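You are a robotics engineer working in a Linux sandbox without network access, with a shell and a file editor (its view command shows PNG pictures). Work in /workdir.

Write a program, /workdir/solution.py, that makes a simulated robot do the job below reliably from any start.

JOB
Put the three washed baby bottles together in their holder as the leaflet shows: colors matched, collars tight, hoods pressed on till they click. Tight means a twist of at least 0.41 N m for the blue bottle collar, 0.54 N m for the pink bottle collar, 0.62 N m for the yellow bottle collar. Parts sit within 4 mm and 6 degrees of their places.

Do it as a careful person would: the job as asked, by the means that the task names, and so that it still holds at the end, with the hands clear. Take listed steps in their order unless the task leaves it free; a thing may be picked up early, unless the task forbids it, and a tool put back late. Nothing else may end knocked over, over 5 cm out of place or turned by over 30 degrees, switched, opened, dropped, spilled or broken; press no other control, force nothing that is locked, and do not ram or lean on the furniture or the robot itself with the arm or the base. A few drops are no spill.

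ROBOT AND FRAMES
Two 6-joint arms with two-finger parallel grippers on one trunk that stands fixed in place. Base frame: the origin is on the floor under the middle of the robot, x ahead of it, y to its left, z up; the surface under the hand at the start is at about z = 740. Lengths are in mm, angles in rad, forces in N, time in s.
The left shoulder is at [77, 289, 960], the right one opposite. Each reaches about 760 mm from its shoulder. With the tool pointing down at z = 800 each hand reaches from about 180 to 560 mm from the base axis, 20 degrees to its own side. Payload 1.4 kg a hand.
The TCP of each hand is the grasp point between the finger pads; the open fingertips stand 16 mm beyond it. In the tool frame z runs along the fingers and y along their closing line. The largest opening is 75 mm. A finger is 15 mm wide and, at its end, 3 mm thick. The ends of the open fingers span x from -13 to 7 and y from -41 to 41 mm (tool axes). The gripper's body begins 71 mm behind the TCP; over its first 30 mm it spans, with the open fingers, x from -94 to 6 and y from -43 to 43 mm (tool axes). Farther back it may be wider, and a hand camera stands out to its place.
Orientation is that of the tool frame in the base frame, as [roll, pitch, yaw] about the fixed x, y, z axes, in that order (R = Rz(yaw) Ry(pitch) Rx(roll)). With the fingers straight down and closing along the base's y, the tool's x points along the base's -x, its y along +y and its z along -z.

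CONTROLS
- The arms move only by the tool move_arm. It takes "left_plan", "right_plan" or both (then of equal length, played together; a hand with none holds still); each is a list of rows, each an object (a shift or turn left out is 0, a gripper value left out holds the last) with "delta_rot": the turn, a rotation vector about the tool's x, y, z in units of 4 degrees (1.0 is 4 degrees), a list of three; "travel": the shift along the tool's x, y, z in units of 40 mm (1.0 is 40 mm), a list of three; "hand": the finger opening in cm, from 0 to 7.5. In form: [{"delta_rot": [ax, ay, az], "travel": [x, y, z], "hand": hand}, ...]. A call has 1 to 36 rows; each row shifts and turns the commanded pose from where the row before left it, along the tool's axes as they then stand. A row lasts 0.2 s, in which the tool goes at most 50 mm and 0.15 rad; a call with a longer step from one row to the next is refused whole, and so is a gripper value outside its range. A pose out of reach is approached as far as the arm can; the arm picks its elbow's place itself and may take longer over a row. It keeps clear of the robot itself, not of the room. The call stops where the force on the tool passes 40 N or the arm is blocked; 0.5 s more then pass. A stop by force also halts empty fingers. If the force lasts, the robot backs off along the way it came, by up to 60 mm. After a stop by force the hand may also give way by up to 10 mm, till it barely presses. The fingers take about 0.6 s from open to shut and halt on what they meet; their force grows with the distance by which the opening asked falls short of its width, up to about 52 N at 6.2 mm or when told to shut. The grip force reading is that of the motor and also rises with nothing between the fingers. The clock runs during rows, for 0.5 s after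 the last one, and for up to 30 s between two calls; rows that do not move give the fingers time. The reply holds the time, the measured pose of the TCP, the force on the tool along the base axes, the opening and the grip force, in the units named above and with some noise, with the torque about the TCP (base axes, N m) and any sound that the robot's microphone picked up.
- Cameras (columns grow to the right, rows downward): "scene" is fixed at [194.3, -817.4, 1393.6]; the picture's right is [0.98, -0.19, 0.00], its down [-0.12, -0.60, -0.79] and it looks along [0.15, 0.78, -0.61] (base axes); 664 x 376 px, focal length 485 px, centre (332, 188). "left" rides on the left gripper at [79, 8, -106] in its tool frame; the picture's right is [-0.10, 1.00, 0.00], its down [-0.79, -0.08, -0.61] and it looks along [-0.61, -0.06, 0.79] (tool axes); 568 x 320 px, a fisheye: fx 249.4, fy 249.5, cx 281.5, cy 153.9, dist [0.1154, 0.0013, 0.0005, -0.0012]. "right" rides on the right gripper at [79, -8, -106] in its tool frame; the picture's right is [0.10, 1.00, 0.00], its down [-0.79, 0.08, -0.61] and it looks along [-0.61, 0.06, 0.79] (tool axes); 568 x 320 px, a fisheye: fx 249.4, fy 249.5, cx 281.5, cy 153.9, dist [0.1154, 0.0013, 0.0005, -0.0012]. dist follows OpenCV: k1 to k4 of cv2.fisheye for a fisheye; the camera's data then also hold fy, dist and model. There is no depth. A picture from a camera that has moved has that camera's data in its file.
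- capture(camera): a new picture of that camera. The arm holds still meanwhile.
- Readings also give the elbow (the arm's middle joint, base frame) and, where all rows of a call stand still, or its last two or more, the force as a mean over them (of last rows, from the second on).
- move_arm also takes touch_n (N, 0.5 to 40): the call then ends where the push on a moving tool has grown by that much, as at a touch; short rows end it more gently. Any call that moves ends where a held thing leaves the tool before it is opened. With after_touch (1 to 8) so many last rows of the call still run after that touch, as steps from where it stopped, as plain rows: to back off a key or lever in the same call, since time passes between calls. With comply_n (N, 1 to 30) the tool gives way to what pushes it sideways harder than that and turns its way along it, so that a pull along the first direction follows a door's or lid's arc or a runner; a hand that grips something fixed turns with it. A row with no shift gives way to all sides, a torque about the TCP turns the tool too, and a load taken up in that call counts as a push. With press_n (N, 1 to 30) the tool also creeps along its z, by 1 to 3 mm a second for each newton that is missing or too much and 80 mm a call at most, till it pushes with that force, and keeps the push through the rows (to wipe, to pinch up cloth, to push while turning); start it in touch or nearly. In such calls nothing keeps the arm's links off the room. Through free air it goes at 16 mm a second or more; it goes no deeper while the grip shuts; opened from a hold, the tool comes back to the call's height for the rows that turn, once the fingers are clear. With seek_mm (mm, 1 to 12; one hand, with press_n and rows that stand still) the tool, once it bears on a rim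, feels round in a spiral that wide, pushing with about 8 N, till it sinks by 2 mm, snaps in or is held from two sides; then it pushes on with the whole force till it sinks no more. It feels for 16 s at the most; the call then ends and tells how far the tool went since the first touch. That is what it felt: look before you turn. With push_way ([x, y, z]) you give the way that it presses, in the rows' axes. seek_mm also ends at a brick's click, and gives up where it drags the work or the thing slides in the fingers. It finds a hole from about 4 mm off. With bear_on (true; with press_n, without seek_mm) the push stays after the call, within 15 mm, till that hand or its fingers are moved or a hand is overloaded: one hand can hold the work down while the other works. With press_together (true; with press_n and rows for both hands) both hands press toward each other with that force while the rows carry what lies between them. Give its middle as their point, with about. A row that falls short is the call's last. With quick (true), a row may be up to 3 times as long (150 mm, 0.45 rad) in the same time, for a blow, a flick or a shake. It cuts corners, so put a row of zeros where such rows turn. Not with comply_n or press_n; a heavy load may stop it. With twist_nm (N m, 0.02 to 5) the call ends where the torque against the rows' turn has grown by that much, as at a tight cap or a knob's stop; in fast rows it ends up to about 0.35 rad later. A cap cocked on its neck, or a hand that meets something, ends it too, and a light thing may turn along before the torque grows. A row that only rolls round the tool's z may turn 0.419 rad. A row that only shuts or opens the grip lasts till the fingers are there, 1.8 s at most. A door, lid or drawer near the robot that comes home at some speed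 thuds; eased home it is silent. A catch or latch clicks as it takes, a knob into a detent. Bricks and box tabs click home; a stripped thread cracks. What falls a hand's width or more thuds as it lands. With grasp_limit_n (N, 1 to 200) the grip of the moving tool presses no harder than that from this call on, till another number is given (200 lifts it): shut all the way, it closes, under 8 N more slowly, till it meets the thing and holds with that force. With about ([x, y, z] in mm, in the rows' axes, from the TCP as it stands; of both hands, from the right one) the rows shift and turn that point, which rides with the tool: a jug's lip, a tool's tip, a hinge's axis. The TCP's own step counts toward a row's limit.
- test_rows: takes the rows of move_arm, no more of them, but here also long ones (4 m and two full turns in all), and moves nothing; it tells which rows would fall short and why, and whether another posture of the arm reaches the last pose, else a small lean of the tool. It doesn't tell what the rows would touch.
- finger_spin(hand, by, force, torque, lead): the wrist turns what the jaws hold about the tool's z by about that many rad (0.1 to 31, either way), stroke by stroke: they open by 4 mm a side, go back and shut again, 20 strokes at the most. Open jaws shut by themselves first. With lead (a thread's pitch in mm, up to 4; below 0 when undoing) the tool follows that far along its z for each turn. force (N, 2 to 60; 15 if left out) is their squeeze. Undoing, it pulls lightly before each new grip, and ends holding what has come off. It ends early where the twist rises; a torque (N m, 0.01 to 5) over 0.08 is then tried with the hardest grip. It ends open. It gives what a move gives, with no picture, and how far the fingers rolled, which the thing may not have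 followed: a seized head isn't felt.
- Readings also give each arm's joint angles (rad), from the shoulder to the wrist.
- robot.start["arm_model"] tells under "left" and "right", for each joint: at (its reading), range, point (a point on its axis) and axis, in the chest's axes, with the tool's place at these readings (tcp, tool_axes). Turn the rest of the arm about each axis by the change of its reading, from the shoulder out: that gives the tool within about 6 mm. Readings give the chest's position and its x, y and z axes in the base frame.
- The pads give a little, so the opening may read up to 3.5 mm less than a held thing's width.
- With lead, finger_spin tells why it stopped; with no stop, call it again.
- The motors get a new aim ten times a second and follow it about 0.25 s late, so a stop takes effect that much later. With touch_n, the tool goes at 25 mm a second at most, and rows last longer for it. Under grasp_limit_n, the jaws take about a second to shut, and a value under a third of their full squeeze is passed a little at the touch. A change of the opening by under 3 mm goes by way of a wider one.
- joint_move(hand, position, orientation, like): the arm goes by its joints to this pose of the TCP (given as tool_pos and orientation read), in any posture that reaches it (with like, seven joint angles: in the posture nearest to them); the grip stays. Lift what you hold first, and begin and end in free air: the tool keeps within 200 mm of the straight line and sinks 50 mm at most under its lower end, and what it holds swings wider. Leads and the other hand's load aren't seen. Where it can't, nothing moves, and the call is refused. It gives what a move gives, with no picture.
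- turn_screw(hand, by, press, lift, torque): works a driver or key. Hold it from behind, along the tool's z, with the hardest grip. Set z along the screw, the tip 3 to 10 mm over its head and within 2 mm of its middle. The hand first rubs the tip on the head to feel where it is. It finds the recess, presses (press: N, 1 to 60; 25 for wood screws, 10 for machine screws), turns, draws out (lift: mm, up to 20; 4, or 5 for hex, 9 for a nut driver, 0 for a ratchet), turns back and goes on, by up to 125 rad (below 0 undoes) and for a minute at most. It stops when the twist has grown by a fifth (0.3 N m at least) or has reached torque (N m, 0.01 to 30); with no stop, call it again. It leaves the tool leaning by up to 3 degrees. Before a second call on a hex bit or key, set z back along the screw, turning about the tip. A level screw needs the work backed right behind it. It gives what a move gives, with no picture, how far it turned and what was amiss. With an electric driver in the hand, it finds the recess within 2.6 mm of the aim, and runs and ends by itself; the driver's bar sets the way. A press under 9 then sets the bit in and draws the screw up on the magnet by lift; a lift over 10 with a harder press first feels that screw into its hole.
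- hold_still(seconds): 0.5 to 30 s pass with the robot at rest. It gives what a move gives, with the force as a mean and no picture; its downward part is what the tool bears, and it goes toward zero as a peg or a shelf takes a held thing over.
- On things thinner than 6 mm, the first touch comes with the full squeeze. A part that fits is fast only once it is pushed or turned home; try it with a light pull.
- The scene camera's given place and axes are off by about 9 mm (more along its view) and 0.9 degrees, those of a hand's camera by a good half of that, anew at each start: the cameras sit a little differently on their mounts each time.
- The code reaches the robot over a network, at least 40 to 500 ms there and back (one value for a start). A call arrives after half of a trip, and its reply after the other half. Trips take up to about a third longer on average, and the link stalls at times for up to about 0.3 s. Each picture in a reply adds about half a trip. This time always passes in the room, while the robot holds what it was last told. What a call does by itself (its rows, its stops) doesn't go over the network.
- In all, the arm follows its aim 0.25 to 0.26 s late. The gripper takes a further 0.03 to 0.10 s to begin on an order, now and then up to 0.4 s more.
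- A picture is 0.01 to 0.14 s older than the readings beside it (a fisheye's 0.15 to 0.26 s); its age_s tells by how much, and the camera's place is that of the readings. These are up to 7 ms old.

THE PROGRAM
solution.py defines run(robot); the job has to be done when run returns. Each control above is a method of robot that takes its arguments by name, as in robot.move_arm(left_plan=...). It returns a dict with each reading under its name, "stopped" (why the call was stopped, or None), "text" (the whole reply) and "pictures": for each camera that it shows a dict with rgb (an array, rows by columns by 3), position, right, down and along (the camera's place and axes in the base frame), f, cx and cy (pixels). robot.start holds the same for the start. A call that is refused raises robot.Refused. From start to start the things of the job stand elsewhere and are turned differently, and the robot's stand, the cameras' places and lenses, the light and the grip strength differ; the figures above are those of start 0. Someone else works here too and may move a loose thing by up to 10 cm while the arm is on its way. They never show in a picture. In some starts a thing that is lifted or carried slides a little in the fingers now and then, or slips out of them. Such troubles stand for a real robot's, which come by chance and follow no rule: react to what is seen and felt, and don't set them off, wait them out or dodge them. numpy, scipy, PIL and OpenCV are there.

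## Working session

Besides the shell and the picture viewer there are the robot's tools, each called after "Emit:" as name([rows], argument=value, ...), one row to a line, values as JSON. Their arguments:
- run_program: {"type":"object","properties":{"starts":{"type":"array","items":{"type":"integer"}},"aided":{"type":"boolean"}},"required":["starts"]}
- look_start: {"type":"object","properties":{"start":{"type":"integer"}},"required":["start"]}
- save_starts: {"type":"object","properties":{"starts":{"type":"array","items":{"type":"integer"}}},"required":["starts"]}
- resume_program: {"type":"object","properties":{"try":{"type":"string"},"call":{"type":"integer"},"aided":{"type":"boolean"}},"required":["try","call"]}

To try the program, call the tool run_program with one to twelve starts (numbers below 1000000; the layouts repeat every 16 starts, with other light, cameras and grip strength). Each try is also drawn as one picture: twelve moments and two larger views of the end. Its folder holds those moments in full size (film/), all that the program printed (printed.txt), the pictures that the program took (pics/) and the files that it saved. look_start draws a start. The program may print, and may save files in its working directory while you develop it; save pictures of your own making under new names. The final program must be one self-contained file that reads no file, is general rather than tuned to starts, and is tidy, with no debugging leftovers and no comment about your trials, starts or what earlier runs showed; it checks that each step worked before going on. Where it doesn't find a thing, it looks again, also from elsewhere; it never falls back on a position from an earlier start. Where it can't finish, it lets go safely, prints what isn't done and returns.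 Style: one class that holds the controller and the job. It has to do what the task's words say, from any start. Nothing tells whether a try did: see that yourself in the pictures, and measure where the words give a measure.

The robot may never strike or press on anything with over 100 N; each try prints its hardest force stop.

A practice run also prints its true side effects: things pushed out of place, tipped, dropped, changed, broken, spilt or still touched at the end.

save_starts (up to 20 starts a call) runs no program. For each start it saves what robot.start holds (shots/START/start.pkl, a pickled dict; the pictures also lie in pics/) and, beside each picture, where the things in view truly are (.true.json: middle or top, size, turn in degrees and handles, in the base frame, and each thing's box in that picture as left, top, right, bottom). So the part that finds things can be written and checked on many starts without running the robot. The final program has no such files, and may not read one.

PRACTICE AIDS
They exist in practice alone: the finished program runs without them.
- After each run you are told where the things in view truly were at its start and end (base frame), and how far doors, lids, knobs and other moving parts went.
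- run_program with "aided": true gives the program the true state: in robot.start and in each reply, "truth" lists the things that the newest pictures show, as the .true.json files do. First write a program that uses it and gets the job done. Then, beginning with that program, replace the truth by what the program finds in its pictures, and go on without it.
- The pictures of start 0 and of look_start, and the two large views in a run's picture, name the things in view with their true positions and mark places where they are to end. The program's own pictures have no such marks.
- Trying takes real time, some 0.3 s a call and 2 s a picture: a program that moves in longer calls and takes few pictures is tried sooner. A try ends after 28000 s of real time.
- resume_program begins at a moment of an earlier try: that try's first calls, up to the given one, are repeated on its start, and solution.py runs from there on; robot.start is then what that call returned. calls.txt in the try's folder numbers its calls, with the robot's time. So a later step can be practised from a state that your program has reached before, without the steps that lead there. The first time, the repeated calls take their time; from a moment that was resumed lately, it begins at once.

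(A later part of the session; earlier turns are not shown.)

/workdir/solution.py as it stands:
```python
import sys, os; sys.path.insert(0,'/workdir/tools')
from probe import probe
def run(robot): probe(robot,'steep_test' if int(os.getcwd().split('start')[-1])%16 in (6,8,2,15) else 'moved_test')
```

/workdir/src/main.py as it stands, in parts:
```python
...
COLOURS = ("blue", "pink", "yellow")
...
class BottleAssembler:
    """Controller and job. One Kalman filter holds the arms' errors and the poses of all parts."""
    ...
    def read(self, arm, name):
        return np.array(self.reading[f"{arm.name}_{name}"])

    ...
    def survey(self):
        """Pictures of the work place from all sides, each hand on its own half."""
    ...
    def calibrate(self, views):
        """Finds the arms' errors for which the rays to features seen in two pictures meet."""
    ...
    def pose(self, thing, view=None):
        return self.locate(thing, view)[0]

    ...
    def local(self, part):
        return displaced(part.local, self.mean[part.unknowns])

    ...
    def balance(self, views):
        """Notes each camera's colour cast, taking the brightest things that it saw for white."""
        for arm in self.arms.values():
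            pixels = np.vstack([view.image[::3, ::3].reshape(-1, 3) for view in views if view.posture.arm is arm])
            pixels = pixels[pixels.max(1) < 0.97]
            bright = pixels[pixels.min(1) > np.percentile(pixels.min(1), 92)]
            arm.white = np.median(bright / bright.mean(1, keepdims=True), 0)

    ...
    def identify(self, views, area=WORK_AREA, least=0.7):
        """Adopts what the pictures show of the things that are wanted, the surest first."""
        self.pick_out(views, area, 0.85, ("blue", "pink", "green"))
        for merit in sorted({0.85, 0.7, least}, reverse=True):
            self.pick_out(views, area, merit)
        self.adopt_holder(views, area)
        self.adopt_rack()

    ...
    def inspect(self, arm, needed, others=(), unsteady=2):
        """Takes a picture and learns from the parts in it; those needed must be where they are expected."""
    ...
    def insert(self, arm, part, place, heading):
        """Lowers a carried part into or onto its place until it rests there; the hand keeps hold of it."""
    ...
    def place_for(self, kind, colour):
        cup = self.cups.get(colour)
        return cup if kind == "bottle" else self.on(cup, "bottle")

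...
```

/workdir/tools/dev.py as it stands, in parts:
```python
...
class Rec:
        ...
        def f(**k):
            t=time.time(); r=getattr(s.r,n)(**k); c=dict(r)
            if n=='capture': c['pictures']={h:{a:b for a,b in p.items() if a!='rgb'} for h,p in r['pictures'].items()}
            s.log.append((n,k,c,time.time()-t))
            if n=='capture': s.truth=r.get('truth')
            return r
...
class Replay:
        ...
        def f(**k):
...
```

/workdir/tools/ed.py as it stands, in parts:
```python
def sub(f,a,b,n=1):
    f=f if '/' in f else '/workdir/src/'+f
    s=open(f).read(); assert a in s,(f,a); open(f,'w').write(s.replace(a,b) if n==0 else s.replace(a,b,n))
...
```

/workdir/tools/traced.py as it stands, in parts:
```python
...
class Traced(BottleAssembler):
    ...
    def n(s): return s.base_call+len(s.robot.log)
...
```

```bash
cd /workdir; sed -n 1500,1820p src/main.py
```

```text
        options = []
        for way, (headings, ease) in self.approaches(
                "collar", self.pose(collar)[:3, 3] - 4 * EZ, 55, self.obstacles(self.stack_of(collar))).items():
            for first, last in combinations(range(len(headings)), 2):
                span, least = headings[last] - headings[first], ease[first:last + 1].min()
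                if least > 0 and span < 1.7:
                    awkward = 0.5 * abs(way.tilt - 0.5) + 0.1 * abs(SWINGS[[first, last]].sum())
                    options.append((span * min(1, least / 0.6) - awkward, way, headings[first:last + 1][::-1]))
        if not options:
            raise Unfinished(f"no hand can turn the {collar.colour} collar")
        return max(options, key=lambda option: option[0])[1:]

    def run_down(self, collar):
        """Screws a collar down in the holder, stroke by stroke, pushing so that the bottle stays.

        Gives the arm, whose open fingers are still round the collar."""
        way, headings = self.stroke_plan(collar)
        span, tilt = headings[0] - headings[-1], way.tilt
        arm = self.reach_for(collar, way, headings[0], deeper=2)
        for _ in range(int(22 / span)):
            if collar.turned > 8 and self.local(collar)[2, 3] < HEIGHTS["collar"][3] + 0.8:
                return arm
            self.close_on(arm, collar)
            start, foot = self.tool(arm), self.pose(collar)[:3, 3]
            self.move(arm, 12, *[turned(start, (heading - headings[0]) * EZ, foot) for heading in headings[1:]], 0,
                      step=20, turn=0.2)
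            arm.gripped, collar.turned = None, collar.turned + span
            self.disturb(collar, 0.8)
            self.loosen(collar, [0, 0, 0.6, 0, 0, 0])
            self.move(arm, *[self.grasp_pose("collar", foot - 2 * EZ, heading, tilt) for heading in headings[-2::-1]],
                      step=20, turn=0.2, opening=arm.opening)
            self.inspect(arm, [collar], self.stack_of(collar))
            self.settle(arm, self.grasp_pose("collar", self.pose(collar)[:3, 3] - 2 * EZ, headings[0], tilt))
        if self.local(collar)[2, 3] > HEIGHTS["collar"][2] - 1.5:
            collar.seated, collar.turned = False, 0.0
        raise Mishap(f"the {collar.colour} collar does not run down its thread")

    def twist(self, bottle, upper, lower, angle):
        """Turns the collar's hand and the bottle's hand against each other; gives the twist between them."""
        aims = {}
        for arm, way in ((upper, -1), (lower, 1)):
            axis = arm.aim @ inv(self.tool(arm)) @ self.pose(bottle)
            aims[arm.name] = [turned(arm.aim, way * angle * share * axis[:3, 2], axis[:3, 3])
                              for share in (0.35, 0.7, 1, 1, 1)]
        self.send(aims)
        return (self.read(upper, "moment") - self.read(lower, "moment"))[2] / 2

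    def twist_tight(self, collar, upper, lower, heading):
        """Grips the body of the bottle that the upper hand holds by its collar, and twists as far as the arms go."""
        def grasp(back=0):
            return hand_pose(apply(self.pose(bottle), 40 * EZ), heading, lower.way.tilt) @ frame(np.eye(3), -back * EZ)

        bottle, twists, needed = collar.parent, [], TIGHT[collar.colour]
        lower.way = Way(lower.name, 1.35, "bottle")
        self.travel(lower, grasp(110), 75)
        try:
            for back in (45, 0):
                self.inspect(lower, [bottle])
                self.move(lower, grasp(back), step=15)
            self.inspect(lower, [bottle])
            self.settle(lower, grasp())
            self.close_on(lower, bottle)
            while not collar.tight and len(twists) < 16:
                twists.append(self.twist(bottle, upper, lower, 0.04))
                collar.tight = twists[-1] > 2 * needed or sum(each > needed + 0.25 for each in twists) > 5
            while twists and self.twist(bottle, upper, lower, -0.04) > 0.25:
                twists.pop()
        finally:
            lower.gripped = None
            self.send({upper.name: [self.slack(upper)] * 3, lower.name: [self.slack(lower)] * 3 + [75]})
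            self.move(lower, self.tool(lower) @ frame(np.eye(3), -110 * EZ), step=25)
            self.disturb(bottle, 1)

    def tighten(self, collar):
        """The bottle turns in its cup, so it is lifted out and the collar is twisted tight against the other hand."""
        upper, bottle = self.run_down(collar), collar.parent
        lower, across = self.arms[OTHER[upper.name]], (1.6 if upper.name == "right" else -1.1)
        ahead = min(self.pose(cup)[0, 3] - 70 for cup in self.cups.values())
        place = frame(np.eye(3), [np.clip(ahead, 310, TWIST_PLACE[0]), *TWIST_PLACE[1:]])
        self.pick_up(upper, bottle, bottle.parent)
        for _ in range(8):
            self.travel(upper, self.holding_at(upper, place, across))
            self.inspect(upper, [bottle], self.riders(bottle))
            self.twist_tight(collar, upper, lower, -across)
            if collar.tight:
                return self.park(lower)
        raise Mishap(f"the {collar.colour} collar does not get tight")

    # ---------------------------------------------------------------- mishaps

    def lose(self, part):
        """Notes that a part, with what is in it or screwed on it, has to be searched for."""
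        screwed = self.handle_of(part) is not part
        for rider in self.riders(part)[1:]:
            if rider.kind != "vent" and not (screwed and rider.kind != "hood"):
                self.lose(rider)
        self.put(part, None, self.pose(part), np.ones(6))
        part.seated = part.clicked = False
        self.lost.append(self.riders(part))
        self.parts = [each for each in self.parts if each not in self.lost[-1]]
        self.wanted[part.kind, part.colour] += 1

    def get_clear(self):
        """After a mishap each hand keeps what it carries, lets go of all else, and rises."""
        for arm in self.arms.values():
            load = self.load(arm)
            if load and not self.holds(arm):
                self.lose(load)
            if not arm.parked:
                if not self.load(arm):
                    self.let_go(arm)
                balls = self.balls(arm, self.read(arm, "gripper_width"))
                goal = self.lifted(raised(self.tool(arm), 15), balls, self.obstacles())
                self.move(arm, self.within_reach(arm, goal), step=12)
        self.shaken = False

    def look_from(self, arm, poses):
        """Pictures from these poses of the hand, each moved as far as need be to be safe and within reach."""
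        self.park(self.arms[OTHER[arm.name]])
        views = []
        for pose in poses:
            for _ in range(2):
                pose = self.within_reach(arm, self.lifted(pose, self.balls(arm, 75), self.obstacles()))
            if self.leeway(arm, pose) > 0:
                with suppress(Mishap):
                    self.travel(arm, pose, None if self.load(arm) else 75)
                views.append(self.look(arm))
        return views

    def look_around(self, point):
        """Pictures of the neighbourhood of a point from three sides."""
        arm = min((arm for arm in self.arms.values() if not self.load(arm)),
                  key=lambda arm: norm(arm.points[0] - point))
        poses = []
        for swing in (-0.9, 0, 0.9):
            tries = [hand_pose(point, self.bearing(arm, point) + swing, tilt) @ frame(np.eye(3), [45, 0, -170])
                     for tilt in (0.3, 0.45, 0.6, 0.75, 0.9)]
            poses.append(next((pose for pose in tries if self.leeway(arm, pose) > 0.05), tries[-1]))
        return self.look_from(arm, poses)

    def look_everywhere(self):
        """Pictures of the whole work place, from other poses than those of the first survey."""
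        return [view for arm in self.arms.values() for view in self.look_from(arm, [
            self.survey_pose(arm, x - 30, y + 35, z + 15, 0.8 * heading - 0.2, tilt, 0)
            for x, y, z, heading, tilt, _ in SURVEY])]

    def review(self, views, point):
        """Checks the things round a point against the pictures; what is not there any more is lost."""
        marks = [self.on(cup, "bottle") or cup for cup in self.cups.values()]
        if np.mean([self.confirm(views, mark) for mark in marks]) < 0.5:
            self.holder.seated = False
        self.adopt_holder(views, self.pose(self.holder)[:2, 3] + [[-230], [230]])
        for part in self.near(point, 170) if self.holder.seated else ():
            if part not in self.parts or part.kind == "cup" or self.carrier(part) or self.covered(part):
                continue
            if not self.confirm(views, part):
                for each in self.riders(self.rack)[1:] if part.parent is self.rack else [part]:
                    self.lose(each)
            elif part.parent and part.parent is part.place:
                part.seated = self.sits_right(part)

    def covered(self, part):
        order = list(HEIGHTS)
        return part.kind != "bottle" and any(self.on(part.parent, kind) for kind in order[order.index(part.kind) + 1:]
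                                             if part.parent)

    def find_again(self):
        """Searches for what is lost or in doubt: where it was, and failing that everywhere."""
        suspect = self.doubt or (self.lost[0][0] if self.lost else self.holder)
        if suspect and self.ground is not None:
            point = self.pose(suspect)[:3, 3]
            point[2] = TABLE + (80 if self.holder in self.chain_of(suspect) else 30)
            views = self.look_around(point)
            self.review(views, point)
            self.doubt, count = None, self.wanted.total()
            self.identify(views, point[:2] + [[-230], [230]])
            if self.all_found() or self.wanted.total() < count:
                return
        views = self.look_everywhere()
        if self.ground is not None:
            self.adopt_holder(views, WORK_AREA)
            for part in [each for each in self.parts if each.parent is None]:
                if not self.confirm(views, part):
                    self.lose(part)
        self.identify(views, least=0.5)
        if not self.all_found():
            raise Unfinished("not found: " + (", ".join(" ".join(each[::-1]) for each in self.wanted) or "the holder"))

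    def all_found(self):
        return not self.wanted and self.holder and self.holder.seated

    # ---------------------------------------------------------------- the job

    def find_parts(self):
        views = self.survey()
        self.calibrate(views)
        self.balance(views)
        self.identify(views)
        if not self.all_found():
            self.find_again()
        self.note_surroundings()

    def on(self, parent, kind):
        return next((part for part in self.parts if parent and part.parent is parent and part.kind == kind), None)

    def place_for(self, kind, colour):
        cup = self.cups.get(colour)
        return cup if kind == "bottle" else self.on(cup, "bottle")

    def loose(self, kind):
        return [part for part in self.parts if part.kind == kind and part.parent in (None, self.rack)]

    def left_to_do(self):
        """Kind and colour of each place that is not yet filled as it should be, in the leaflet's order."""
        fitted = {(kind, colour): self.on(self.place_for(kind, colour), kind) for kind in HEIGHTS for colour in COLOURS}
        return [key for key, part in fitted.items() if not (part and part.seated and (part.tight or key[0] != "collar"))]

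    def clear_behind_holder(self):
        """Fetches forward a part that the bottles would put out of the hands' reach."""
        loose, place = [part for part in self.parts if part.parent is None], self.cups["pink"]
        for part in (each for each in loose if each.kind != "bottle" and not each.place):
            sources = self.ways_from(part)
            later = max(self.ways_from(part, self.obstacles_to_come(loose)).values())[0]
            if later < min(0.45, max(sources.values())[0] - 0.1):
                return self.fetch(part, place, self.free_spot(part, sources, self.ways_to(part, place)))
        self.cleared = True

    def fetch_next(self, kind, colours):
        """Picks up the part of this kind that is easiest to bring to one of these bottles."""
        options = []
        for part in self.loose(kind):
            sources = self.ways_from(part)
            for place in (self.place_for(kind, colour) for colour in colours if part.colour in (colour, "green", "amber")):
                options.append((self.route(sources, self.ways_to(part, place)), part, place))
        if not options:
            raise Unfinished(f"there is no {kind} left")
        route, part, place = max(options, key=lambda option: option[0].merit)
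        if route.ease < 0.15 and kind == "vent":
            spare = [(self.route(self.ways_from(vent), self.ways_to(vent, place)), vent)
                     for vent in self.parts if vent.kind == kind and vent.seated and not self.covered(vent)]
            route, part = max(spare + [(route, part)], key=lambda option: option[0].merit)
        elif route.ease < 0.15:
            detour = self.free_spot(part, self.ways_from(part), self.ways_to(part, place))
            route = detour if detour.ease > route.ease + 0.1 else route
        self.fetch(part, place, route)

    def go_on_with(self, kind, colours):
        """The next move toward having this kind of part fitted on the bottles of these colours."""
        begun = next(filter(None, (self.on(self.place_for(kind, colour), kind) for colour in colours)), None)
        if not begun:
            self.fetch_next(kind, colours)
        elif begun.seated:
            self.tighten(begun)
        elif kind == "hood" and (begun.clicked or self.is_in(begun)):
            self.press_again(begun, self.route(self.ways_from(begun), self.ways_from(begun)))
        else:
            self.fetch(begun, begun.parent, self.route(self.ways_from(begun), self.ways_to(begun, begun.parent)))

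    def check_all(self):
        point = self.pose(self.holder)[:3, 3]
        self.review(self.look_around(point + 110 * EZ), point)
        self.checked = self.all_found() and not self.left_to_do()

    def next_step(self):
        carrying, due = [arm for arm in self.arms.values() if self.load(arm)], self.left_to_do()
        if self.shaken:
            self.get_clear()
        elif self.doubt and self.carrier(self.doubt):
            self.disturb(self.doubt, 5)
            self.doubt = None
        elif self.doubt or not self.all_found():
            self.find_again()
        elif carrying:
            self.park(self.arms[OTHER[carrying[0].name]])
            self.deliver(carrying[0])
        elif not self.cleared:
            self.clear_behind_holder()
        elif due:
            self.go_on_with(due[0][0], [colour for kind, colour in due if kind == due[0][0]])
        else:
            self.check_all()

    def work(self):
        mishaps = 0
        for _ in range(150):
            try:
                self.next_step()
            except Mishap as mishap:
                print(f"Trying again: {mishap}.")
                self.shaken, mishaps = True, mishaps + 1
            if self.checked or mishaps > MOST_MISHAPS:
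                break

    def stand_down(self):
        """Puts down what the hands still hold and takes them clear."""
        for _ in range(3):
            try:
                if self.shaken:
                    self.get_clear()
                for arm in sorted(self.arms.values(), key=lambda arm: bool(self.load(arm))):
                    if self.load(arm):
                        self.set_down(arm, self.load(arm), self.ways_to(self.load(arm), self.load(arm).place))
                    self.park(arm)
                return
            except (Mishap, Unfinished, self.robot.Refused):
                self.shaken = True

    def run(self):
        try:
            self.find_parts()
            self.work()
        except (Mishap, Unfinished, self.robot.Refused) as trouble:
            print(f"Stopped: {trouble}.")
        self.stand_down()
        due = ", ".join(f"{kind} of the {colour} bottle" for kind, colour in self.left_to_do())
        print(f"Not done: {due}." if due else "All three bottles are put together.")


def run(robot):
    BottleAssembler(robot).run()
```

```bash
cd /workdir; cat tools/world.py; ls keep keep/src_034; cat tools/build.py; cat tools/dev.py | head -60
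```

```text
"""recorded surveys -> /tmp/worldS.pkl (and /tmp/fitS.pkl with the views)"""
from dev import *
from main import *
from fit import things
for s in map(int,sys.argv[1:]):
    R=Replay(glob.glob(f'/workdir/runs/02[01]_start{s}')[0]); a=BottleAssembler(R); V=a.survey(); t=time.process_time(); a.calibrate(V); a.robot=None; t1=time.process_time()
    a.balance(V); ms=[]; ad=a.adopt; a.adopt=lambda f:(ms.append(f.merit),ad(f)); a.identify(V); del a.adopt; miss=dict(a.wanted)
    if miss: a.identify(V,least=.5)
    a.note_surroundings(); TH=things(s); P=[q for q in a.parts]
    A=np.array([a.pose(q)[:3,3] for q in P]); B=np.array([min((p for k,p,nm in TH if k==q.kind and (q.colour not in COLOURS or k=='cup' or q.colour in nm)),key=lambda p:norm(p-x)) for q,x in zip(P,A)]); E=A-B
    print(s,'cpu %.0f %.0f'%(t1-t,time.process_time()-t1),miss,bool(a.all_found()),'min merit %.2f'%min(ms),'gauge',E.mean(0),'max',abs(E-E.mean(0)).max(0),flush=True)
    pickle.dump(a,open(f'/tmp/world{s}.pkl','wb')); pickle.dump((a,V),open(f'/tmp/fit{s}.pkl','wb'))
keep:
solution_032.py
src_032
src_034

keep/src_034:
__pycache__
a_const.py
a_head.py
a_init.py
b_kin.py
c_motion.py
d_pictures.py
e_parts.py
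f_search.py
g_plan.py
h_handle.py
i_job.py
main.py
import re,os
D='/workdir/src/'
def build():
    s=open(D+'a_head.py').read()
    for tag,f in(('#CONSTANTS\n','a_const.py'),('#HELPERS\n','a_help.py')):
        s=s.replace(tag,open(D+f).read() if os.path.exists(D+f) else '')
    s=s.rstrip('\n')+'\n\n\n'+open(D+'a_init.py').read()
    for f in sorted(os.listdir(D)):
        if re.match(r'[b-z]_.*\.py$',f): s+=open(D+f).read()
    s=s.rstrip('\n')+'\n\n\ndef run(robot):\n    BottleAssembler(robot).run()\n'
    open(D+'main.py','w').write(s); return s
if __name__=='__main__': print(len(build().split('\n')),'lines')
"""dev harness: recording / replaying robots, traced controller"""
import os; os.environ.setdefault('OMP_NUM_THREADS','1'); os.environ.setdefault('OPENBLAS_NUM_THREADS','1')
import sys; sys.path[:0]=['/workdir/tools','/workdir/src']
import pickle, time, glob, numpy as np, cv2, traceback
cv2.setNumThreads(1)
np.set_printoptions(precision=2,suppress=True,linewidth=190)
class Rec:
    def __init__(s,robot): s.r=robot; s.start=robot.start; s.Refused=robot.Refused; s.log=[]; s.truth=robot.start.get('truth')
    def __getattr__(s,n):
        def f(**k):
            t=time.time(); r=getattr(s.r,n)(**k); c=dict(r)
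            if n=='capture': c['pictures']={h:{a:b for a,b in p.items() if a!='rgb'} for h,p in r['pictures'].items()}
            s.log.append((n,k,c,time.time()-t))
            if n=='capture': s.truth=r.get('truth')
            return r
        return f
    def save(s,f='rec.pkl'): pickle.dump((s.start,s.log),open(f,'wb'))
def picture_files(d): return sorted((f for f in glob.glob(d+'/pics/*.png') if '/000_' not in f),key=lambda f:int(os.path.basename(f).split('_')[0]))
class Replay:
    class Refused(Exception): pass
    class End(BaseException): pass
    def __init__(s,d,i=0): s.start,s.all=pickle.load(open(d+'/rec.pkl','rb')); s.log=s.all[:i]; s.truth=s.start.get('truth'); s.files=picture_files(d)
    def __getattr__(s,n):
        def f(**k):
            while len(s.log)<len(s.all) and s.all[len(s.log)][0]=='hold_still'!=n: s.log.append(s.all[len(s.log)])
            if len(s.log)>=len(s.all): raise s.End('log ended')
            e=s.all[len(s.log)]
            if e[0]!=n: raise s.End('call %d: %s, recorded %s'%(len(s.log),n,e[0]))
            r=e[2]
            if n=='capture':
                s.truth=r.get('truth'); rgb=cv2.imread(s.files[sum(x[0]==n for x in s.log)])[...,::-1]
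                r=dict(r,pictures={h:dict(p,rgb=rgb) for h,p in r['pictures'].items()})
            s.log.append(e); return r
        return f
def upgrade(a):
    """brings a pickled controller up to the present source"""
    import main
    a.shapes={k:a.make_shape(k) for k in main.PROFILES}
    for p in a.parts+[q for st in a.lost for q in st]: p.shape=a.shapes[p.kind]
    return a
```

```bash
cd /workdir; export PYTHONWARNINGS=ignore; cat > /tmp/l6.py <<'E'
import sys; sys.path.insert(0,'/workdir/tools')
from dev import *
if sys.argv[1]=='old': sys.path.insert(0,'/workdir/keep/src_034')
from main import *
import main; print(main.__file__)
for s in map(int,sys.argv[2:]):
    R=Replay(glob.glob(f'/workdir/runs/02[01]_start{s}')[0]); a=BottleAssembler(R); V=a.survey(); a.calibrate(V); a.balance(V)
    se=a.search
    def search(views,kind,colour,area):
        r=se(views,kind,colour,area)
        if kind=='nipple': print('  search',[(f.pose[:2,3].round().tolist(),round(float(f.match),2),round(float(f.votes),2),round(float(f.merit),2)) for f in r])
        return r
    a.search=search
    ad=a.adopt; a.adopt=lambda f:(print('adopt',f.colour,f.kind,f.pose[:2,3].round(),'%.2f %.2f %.2f'%(f.match,f.votes,f.merit)),ad(f)); a.identify(V); print(dict(a.wanted))
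E
python /tmp/l6.py old 6 > /tmp/o.txt 2>&1 & python /tmp/l6.py new 6 > /tmp/n.txt 2>&1; wait; cat /tmp/o.txt /tmp/n.txt
```

```text
/workdir/keep/src_034/main.py
adopt green vent [ 561. -315.] 0.61 0.91 1.11
adopt pink collar [356. 111.] 0.87 0.79 1.02
adopt pink hood [ 500. -174.] 0.86 0.70 1.01
adopt blue collar [ 358. -124.] 0.84 0.94 0.99
adopt pink bottle [525. 216.] 0.61 0.85 0.99
adopt blue hood [ 583. -187.] 0.80 0.96 0.94
adopt blue bottle [482. 131.] 0.57 0.95 0.91
adopt green vent [ 502. -313.] 0.50 0.92 0.91
adopt green vent [ 618. -317.] 0.49 0.86 0.89
  search [([321.0, -49.0], 0.61, 0.89, 0.87), ([473.0, -11.0], 0.72, 0.77, 1.02), ([747.0, 191.0], 0.52, 0.73, 0.74), ([430.0, 442.0], 0.25, 0.44, 0.36), ([369.0, 39.0], 0.41, 0.15, 0.34), ([616.0, -396.0], 0.1, 0.18, 0.09)]
adopt yellow bottle [353. 217.] 0.68 0.78 1.09
adopt yellow hood [479. -92.] 0.92 0.90 1.08
adopt yellow collar [369.  38.] 0.89 0.86 1.04
adopt amber nipple [473. -11.] 0.72 0.77 1.00
adopt amber nipple [321. -49.] 0.61 0.89 0.87
  search [([747.0, 191.0], 0.52, 0.73, 0.74), ([430.0, 442.0], 0.27, 0.43, 0.37), ([444.0, 441.0], 0.27, 0.55, 0.39), ([616.0, -396.0], 0.1, 0.18, 0.09)]
{('nipple', 'amber'): 1}
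/workdir/src/main.py
adopt green vent [ 561. -315.] 0.61 0.91 1.11
adopt pink collar [356. 111.] 0.87 0.79 1.02
adopt pink hood [ 500. -174.] 0.86 0.70 1.01
adopt blue collar [ 358. -124.] 0.84 0.94 0.99
adopt pink bottle [525. 216.] 0.61 0.85 0.99
adopt blue hood [ 583. -187.] 0.80 0.96 0.94
adopt blue bottle [482. 131.] 0.57 0.95 0.91
adopt green vent [ 502. -313.] 0.50 0.92 0.91
adopt green vent [ 618. -317.] 0.49 0.86 0.89
  search [([321.0, -49.0], 0.61, 0.89, 0.87), ([473.0, -11.0], 0.74, 0.82, 1.06), ([747.0, 191.0], 0.52, 0.73, 0.74), ([430.0, 442.0], 0.25, 0.44, 0.36), ([616.0, -396.0], 0.1, 0.18, 0.09), ([369.0, 39.0], 0.41, 0.15, 0.34)]
adopt yellow bottle [353. 217.] 0.68 0.78 1.09
adopt yellow hood [479. -92.] 0.92 0.90 1.08
adopt yellow collar [369.  38.] 0.89 0.86 1.04
adopt amber nipple [473. -11.] 0.74 0.82 1.03
adopt amber nipple [321. -49.] 0.61 0.89 0.87
  search [([747.0, 191.0], 0.52, 0.73, 0.74), ([429.0, 443.0], 0.25, 0.48, 0.36), ([444.0, 441.0], 0.27, 0.57, 0.38), ([615.0, -396.0], 0.1, 0.19, 0.1)]
{('nipple', 'amber'): 1}
```

```bash
cd /workdir; export PYTHONWARNINGS=ignore; awk 'length>120{print FILENAME":"FNR": "length}' src/[a-i]_*.py; python -m pyflakes src/main.py 2>&1 | head; cat tools/fake.py | head -70; sed -n 810,872p src/main.py
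```

```text
src/d_pictures.py:38: 122
src/i_job.py:128: 121
src/i_job.py:145: 123
python3.13: No module named pyflakes
"""a perfect kinematic robot without pictures: runs the job's logic and checks the paths against the obstacle model"""
from traced import *
class Fake:
    class Refused(Exception): pass
    def __init__(s,a): s.a=a; s.log=[]; s.truth=None; s.r=dict(a.reading); s.cmd={h:a.arms[h].aim.copy() for h in HANDS}; s.rows=0; s.worst={}
    def move_arm(s,**k):
        a=s.a; who=[f.name for f in traceback.extract_stack() if f.filename.endswith('main.py')]; s.rows+=max(len(v) for v in k.values())+2.5
        for h in HANDS:
            arm=a.arms[h]
            for row in k.get(h+'_plan',[]):
                if 'hand' in row:
                    kind=[arm.way and arm.way.grasp]
                    s.r[h+'_gripper_width']=row['hand']*10 or GRASPS[kind[0]][3]
                s.cmd[h]=s.cmd[h]@frame(rot(np.radians(np.array(row.get('delta_rot',[0,0,0]))*4)),np.array(row.get('travel',[0,0,0]))*40)
                q0=a.joints(arm,s.pose(h)); ld=a.loads(arm,q0); q=a.joints(arm,s.cmd[h])+DROOP*ld; q=q0+np.sign(q-q0)*np.maximum(abs(q-q0)-FRICTION-FRICTION_BY_LOAD*abs(ld),0)
                P=a.chain(arm,q)[0]; s.r[h+'_tool_pos']=P[:3,3]; s.r[h+'_orientation']=Rotation.from_matrix(P[:3,:3]).as_euler('xyz')
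                if 'travel' in who:
                    T=a.true_tool(a.posture(arm,q))[0]; g=np.maximum(*a.gaps(T,a.balls(arm,s.r[h+'_gripper_width']),a.obstacles())).min()
                    key=who[who.index('travel')-1]; s.worst[key]=min(s.worst.get(key,(99,))[0],g),
                    s.worst['lee']=min(s.worst.get('lee',(9,))[0],a.leeway(arm,T)),
        if 'twist' in who: s.r['left_moment']=s.r['right_moment']=[0,0,0]; s.k=getattr(s,'k',0)+1; up=[h for h in HANDS if len(a.riders(a.arms[h]))>1][0]; s.r[up+'_moment']=[0,0,[1,2,3,1,0][(s.k-1)%5]]
        s.r['heard']='snap' if 'press_home' in who else None; s.most=max(getattr(s,'most',(0,'')),(max(len(v) for v in k.values())*any(w in who for w in('press_home','run_down'))*('travel' not in who),who[-4])); s.r['stopped']=None; s.log.append(('move_arm',)); return dict(s.r)
    def joint_move(s,hand,position,orientation,like):
        s.cmd[hand]=frame(Rotation.from_euler('xyz',orientation).as_matrix(),position); s.log.append(('joint_move',)); return dict(s.r)
    def pose(s,h): return frame(Rotation.from_euler('xyz',s.r[h+'_orientation']).as_matrix(),s.r[h+'_tool_pos'])
class Blind(Traced):
    quiet=True
    def height_in(s,p,q): return super().height_in(p,q)-3
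    def inspect(s,arm,needed,others=(),unsteady=2):
        s.robot.log.append(('capture',))
        if sys._getframe(1).f_code.co_name=='run_down': s.mean[needed[0].unknowns[2]]-=.9
    def review(s,views,point): pass
    def look(s,arm,*a): s.robot.log.append(('capture',))
for s in map(int,sys.argv[1:]):
    a=pickle.load(open(f'/tmp/world{s}.pkl','rb')); a.__class__=Blind; a.clicks=0
    for p in a.parts+a.stands: p.tried=Counter(); p.clicked=False
    for m in a.arms.values(): m.calls=0; m.way=None
    a.robot=Fake(a); t=time.process_time()
    try: a.work(); a.stand_down()
    except Exception as e: print(s,repr(e),[(f.name,f.lineno) for f in traceback.extract_tb(e.__traceback__)][-3:])
    C=lambda n:[e['what'] for e in a.events if e.get('name')==n and e['tag']=='call']
    print(s,a.left_to_do(),'calls',len(a.robot.log),'sim s %.0f'%(a.robot.rows*.2),'cpu %.0f'%(time.process_time()-t),{k:round(float(v[0]),2) for k,v in a.robot.worst.items()},C('set_down'),'hard',[w for w in C('fetch') if float(w.split()[-1])<.35 or 'teat' in w or ' 1.05 ' in w or ' 1.17 ' in w],len(C('insert')),flush=True)

    def agreement(self, edges, shifts):
        """For each shift of the part, how many outline points lie on an edge of their direction."""
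        x, y = edges.normals.T
        pixels = edges.pixels + (shifts @ edges.by_shift.reshape(-1, 3).T).reshape(len(shifts), -1, 2)
        return self.sample(edges.view.grain, pixels).reshape(len(shifts), -1) @ np.c_[x * x - y * y, 2 * x * y].ravel()

    def fit(self, views, shape, pose, cov, ignore=()):
        """The shift and turn, likely under cov, that lays a part's outline on the pictures' edges."""
        def expect(twist):
            found = (self.expected_edges(view, shape, displaced(pose, twist), ignore) for view in views)
            return [edges for edges in found if edges]

        outlines = expect(np.zeros(6))
        if not outlines:
            return None
        variances, axes = np.linalg.eigh(cov[:3, :3])
        step = max(1.3 * np.median([edges.pixel for edges in outlines]), np.prod(np.sqrt(variances)) ** (1 / 3) / 3)
        counts = np.minimum(2.5 * np.sqrt(variances) // step, 12)
        grid = np.array(list(product(*(np.arange(-count, count + 1) for count in counts)))) * step
        score = sum(self.agreement(edges, grid @ axes.T) for edges in outlines)
        score = score / sum(len(edges.pixels) for edges in outlines) - 0.008 * (grid ** 2 / variances).sum(1)
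        twist = cov[:, :3] @ inv(cov[:3, :3]) @ axes @ grid[score.argmax()]
        for reach in (4, 3, 2):
            outlines = expect(twist)
            if not outlines:
                return None
            for edges in outlines:
                self.find_edges(edges, reach)
                edges.offsets += edges.slope @ twist
            for _ in range(5):
                for edges in outlines:
                    edges.miss = edges.offsets - edges.slope @ twist
                    edges.trust = edges.clarity / (1 + (edges.miss * 4 / reach) ** 2) / (0.6 + len(edges.miss) / 100)
                twist = np.linalg.solve(inv(cov) + sum(e.slope.T * e.trust @ e.slope for e in outlines),
                                        sum(e.slope.T @ (e.trust * e.offsets) for e in outlines))
        for edges in outlines:
            edges.match = self.agreement(edges, np.zeros((1, 3)))[0] / len(edges.pixels)
        match = np.average([edges.match for edges in outlines], weights=[len(edges.pixels) for edges in outlines])
        return SimpleNamespace(twist=twist, pose=displaced(pose, twist), outlines=outlines, match=match)

    def relative(self, view, part):
        """The part's pose, and how it depends on the unknowns as seen from the view's camera."""
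        (pose, slope), (camera, camera_slope) = self.locate(part, view), self.true_camera(view.posture)
        return pose, slope - carry(pose[:3, 3] - camera[:3, 3]) @ camera_slope, pose[:3, 3] - camera[:3, 3]

    def sight(self, view, part):
        """Looks for the part near its expected place and learns from it.

        Gives how well its outline matched, 1 being usual, or None if it is out of sight."""
        pose, slope, ray = self.relative(view, part)
        cov, usual = slope @ self.cov @ slope.T, USUAL_MATCH[part.kind]
        found = self.fit([view], part.shape, pose, cov + np.diag(np.square([1, 1, 1, 0.006, 0.006, 0.006])), [part])
        if not found or len(found.outlines[0].pixels) < 25 or found.outlines[0].share < 0.15:
            return None
        if found.match < 0.7 * usual:
            slack = [5, 5, 5, 0.08, 0.08, 0.08] if self.carrier(part) else [5, 5, 1.5, 0.01, 0.01, 0.01]
            other = self.fit([view], part.shape, pose, cov + np.diag(np.square(slack)), [part])
            if other and other.match > max(0.75 * usual, found.match + 0.25 * usual):
                found = other
        if found.match > 0.55 * usual:
            edges = found.outlines[0]
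            root = np.linalg.cholesky(edges.slope.T * edges.trust @ edges.slope + 1e-6 * np.eye(6)).T
```

```bash
cd /workdir; export PYTHONWARNINGS=ignore; python - <<'E'
import sys; sys.path.insert(0,'/workdir/tools')
from ed import *
import inspect; print(inspect.getsource(sub))
E
sed -n 36,39p src/d_pictures.py; sed -n 126,129p src/i_job.py; sed -n 143,147p src/i_job.py; tail -c 200 src/c_motion.py; head -c 200 src/d_pictures.py
```

```text
def sub(f,a,b,n=1):
    f=f if '/' in f else '/workdir/src/'+f
    s=open(f).read(); assert a in s,(f,a); open(f,'w').write(s.replace(a,b) if n==0 else s.replace(a,b,n))

        radius = np.hypot(local[..., 0], local[..., 1]) + 1e-9
        angle = np.minimum(np.arctan2(radius, local[..., 2]), 1.6)
        return view.centre + view.focal * local[..., :2] * (angle * np.polyval(view.bend, angle ** 2) / radius)[..., None]

        """Kind and colour of each place that is not yet filled as it should be, in the leaflet's order."""
        fitted = {(kind, colour): self.on(self.place_for(kind, colour), kind) for kind in HEIGHTS for colour in COLOURS}
        return [key for key, part in fitted.items() if not (part and part.seated and (part.tight or key[0] != "collar"))]

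        for part in self.loose(kind):
            sources = self.ways_from(part)
            for place in (self.place_for(kind, colour) for colour in colours if part.colour in (colour, "green", "amber")):
                options.append((self.route(sources, self.ways_to(part, place)), part, place))
        if not options:
lack(arm), opening]})
        return float(self.read(arm, "gripper_width"))

    def let_go(self, arm):
        arm.gripped = None
        self.send({arm.name: [self.slack(arm)] * 3 + [arm.opening]})
    # ---------------------------------------------------------------- pictures

    @staticmethod
    def read_camera(picture):
        u, _, vt = np.linalg.svd(np.transpose([picture["right"], pictur
```

```bash
cd /workdir; export PYTHONWARNINGS=ignore; python - <<'E'
import sys; sys.path.insert(0,'/workdir/tools')
from ed import *
sub('d_pictures.py',"        return view.centre + view.focal * local[..., :2] * (angle * np.polyval(view.bend, angle ** 2) / radius)[..., None]\n",
"        scale = angle * np.polyval(view.bend, angle ** 2) / radius\n        return view.centre + view.focal * local[..., :2] * scale[..., None]\n")
sub('i_job.py','''        return [key for key, part in fitted.items() if not (part and part.seated and (part.tight or key[0] != "collar"))]
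''','''        return [(kind, colour) for (kind, colour), part in fitted.items()
                if not (part and part.seated and (part.tight or kind != "collar"))]
''')
sub('i_job.py','''            for place in (self.place_for(kind, colour) for colour in colours if part.colour in (colour, "green", "amber")):
                options.append(''','''            for colour in (each for each in colours if part.colour == each or part.colour not in COLOURS):
                place = self.place_for(kind, colour)
                options.append(''')
s=open('src/c_motion.py').read(); open('src/c_motion.py','w').write(s.rstrip('\n')+'\n\n')
E
python tools/build.py; awk 'length>120' src/main.py; grep -n -B1 "^    # -----" src/main.py | grep -v "^--" | awk 'NR%2==1' ; python - <<'E'
import ast,re
s=open('/workdir/src/main.py').read(); t=ast.parse(s)
names=[n.name for n in ast.walk(t) if isinstance(n,(ast.FunctionDef,ast.ClassDef))]+[x.id for n in t.body if isinstance(n,ast.Assign) for tg in n.targets for x in ast.walk(tg) if isinstance(x,ast.Name)]+[a.asname or a.name for n in t.body if isinstance(n,(ast.Import,ast.ImportFrom)) for a in n.names]
print([n for n in set(names) if len(re.findall(r'\b'+n+r'\b',s))<2])
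print(re.findall(r'\n\n\n+ +\S.*',s), [l for l in s.split('\n') if l!=l.rstrip()])
E
(python tools/fake.py 0 1 2 3 4 5 6 7 > /tmp/f1.txt 2>&1 & python tools/fake.py 8 9 10 11 12 13 14 15 > /tmp/f2.txt 2>&1; wait); cat /tmp/f1.txt /tmp/f2.txt | cut -c1-330
```

```text
1824 lines
237-
258-
372-
508-
590-
642-
723-
890-
1114-
1282-
1497-
1589-
1692-
['__init__']
[] []
0 [] calls 441 sim s 818 cpu 59 {'park': 9.45, 'lee': 0.03, 'reach_for': 5.05, 'insert': 5.94, 'tighten': 8.37, 'twist_tight': 39.93, 'look_from': 81.29} [] hard [] 18
1 [] calls 431 sim s 748 cpu 56 {'park': 9.55, 'lee': 0.03, 'reach_for': 4.54, 'insert': 5.97, 'tighten': 13.22, 'twist_tight': 47.86, 'look_from': 8.74} [] hard [] 18
2 [] calls 450 sim s 793 cpu 52 {'park': 13.8, 'lee': 0.03, 'reach_for': 4.35, 'insert': 0.36, 'tighten': 8.53, 'twist_tight': 40.16, 'look_from': 8.29} [] hard ['pink bottle pink cup right 1.05 bottle take 0.63 give -0.06 ease 0.61'] 18
3 [] calls 436 sim s 792 cpu 56 {'park': 9.86, 'lee': 0.04, 'reach_for': 5.27, 'insert': 5.81, 'tighten': 7.16, 'twist_tight': 39.5, 'look_from': 81.13} [] hard [] 18
4 [] calls 430 sim s 750 cpu 53 {'park': 13.98, 'lee': 0.04, 'reach_for': 5.89, 'insert': 6.21, 'tighten': 9.12, 'twist_tight': 40.39, 'look_from': 8.05} [] hard [] 18
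Trying again: the pink hood does not sit right.
5 [] calls 458 sim s 845 cpu 53 {'park': 9.81, 'lee': -0.01, 'reach_for': 4.67, 'insert': 6.85, 'tighten': 14.48, 'twist_tight': 47.88, 'look_from': 47.18} [] hard [] 18
6 [] calls 464 sim s 848 cpu 62 {'park': 12.58, 'lee': 0.03, 'reach_for': 4.52, 'insert': 3.78, 'tighten': 13.92, 'twist_tight': 40.22, 'set_down': 31.98, 'look_from': 8.76} ['right blue hood '] hard ['yellow bottle yellow cup right 0.65 bottle take 1.05 give 0.43 ease 1.00', 'green vent blue bottle right 1.05 vent take -0.03 gi
7 [] calls 439 sim s 796 cpu 54 {'park': 9.73, 'lee': 0.03, 'reach_for': 4.84, 'insert': 11.36, 'tighten': 13.03, 'twist_tight': 47.84, 'look_from': 65.74} [] hard [] 18
8 [] calls 463 sim s 859 cpu 71 {'park': 8.84, 'lee': 0.03, 'reach_for': 4.38, 'set_down': 13.97, 'insert': 7.13, 'tighten': 11.66, 'twist_tight': 40.09, 'look_from': 8.31} ['right amber nipple '] hard ['amber nipple pink cup right 0.86 teat take 0.28 give 0.32 ease 0.33'] 18
9 [] calls 461 sim s 830 cpu 59 {'park': 9.83, 'lee': 0.03, 'reach_for': 4.21, 'insert': 0.74, 'tighten': 14.13, 'twist_tight': 48.17, 'look_from': 64.9} [] hard [] 18
10 [] calls 452 sim s 812 cpu 69 {'park': 8.7, 'lee': 0.03, 'reach_for': 4.64, 'set_down': 19.63, 'insert': 12.24, 'tighten': 13.64, 'twist_tight': 47.59, 'look_from': 65.66} ['right amber nipple '] hard [] 18
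11 [] calls 450 sim s 832 cpu 59 {'park': 9.66, 'lee': 0.03, 'reach_for': 6.58, 'insert': 7.06, 'tighten': 13.77, 'twist_tight': 48.11, 'look_from': 8.71} [] hard [] 18
12 [] calls 437 sim s 798 cpu 52 {'park': 9.71, 'lee': 0.02, 'reach_for': 4.92, 'insert': 7.62, 'tighten': 14.02, 'twist_tight': 40.56, 'look_from': 8.79} [] hard [] 18
13 [] calls 433 sim s 773 cpu 57 {'park': 9.52, 'lee': 0.03, 'reach_for': 4.67, 'insert': 1.51, 'tighten': 13.35, 'twist_tight': 48.11, 'look_from': 65.82} [] hard [] 18
14 [] calls 459 sim s 834 cpu 70 {'park': 8.69, 'lee': 0.03, 'reach_for': 4.54, 'set_down': 20.48, 'insert': 9.91, 'tighten': 14.39, 'twist_tight': 48.24, 'look_from': 8.42} ['left amber nipple '] hard [] 18
15 [] calls 495 sim s 939 cpu 55 {'park': 8.79, 'lee': 0.03, 'reach_for': 4.4, 'insert': 2.51, 'tighten': 14.12, 'twist_tight': 48.04, 'look_from': 31.54} [] hard [] 18
```

```bash
cd /workdir; cp src/main.py solution.py; rm -rf keep/src_035; cp -r src keep/src_035; df -h /workdir | tail -1; free -m
```

```text
/dev/vda        252G  8.9G   73G  11% /
               total        used        free      shared  buff/cache   available
Mem:            3984         387        3454          13         396        3596
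Swap:              0           0           0
```

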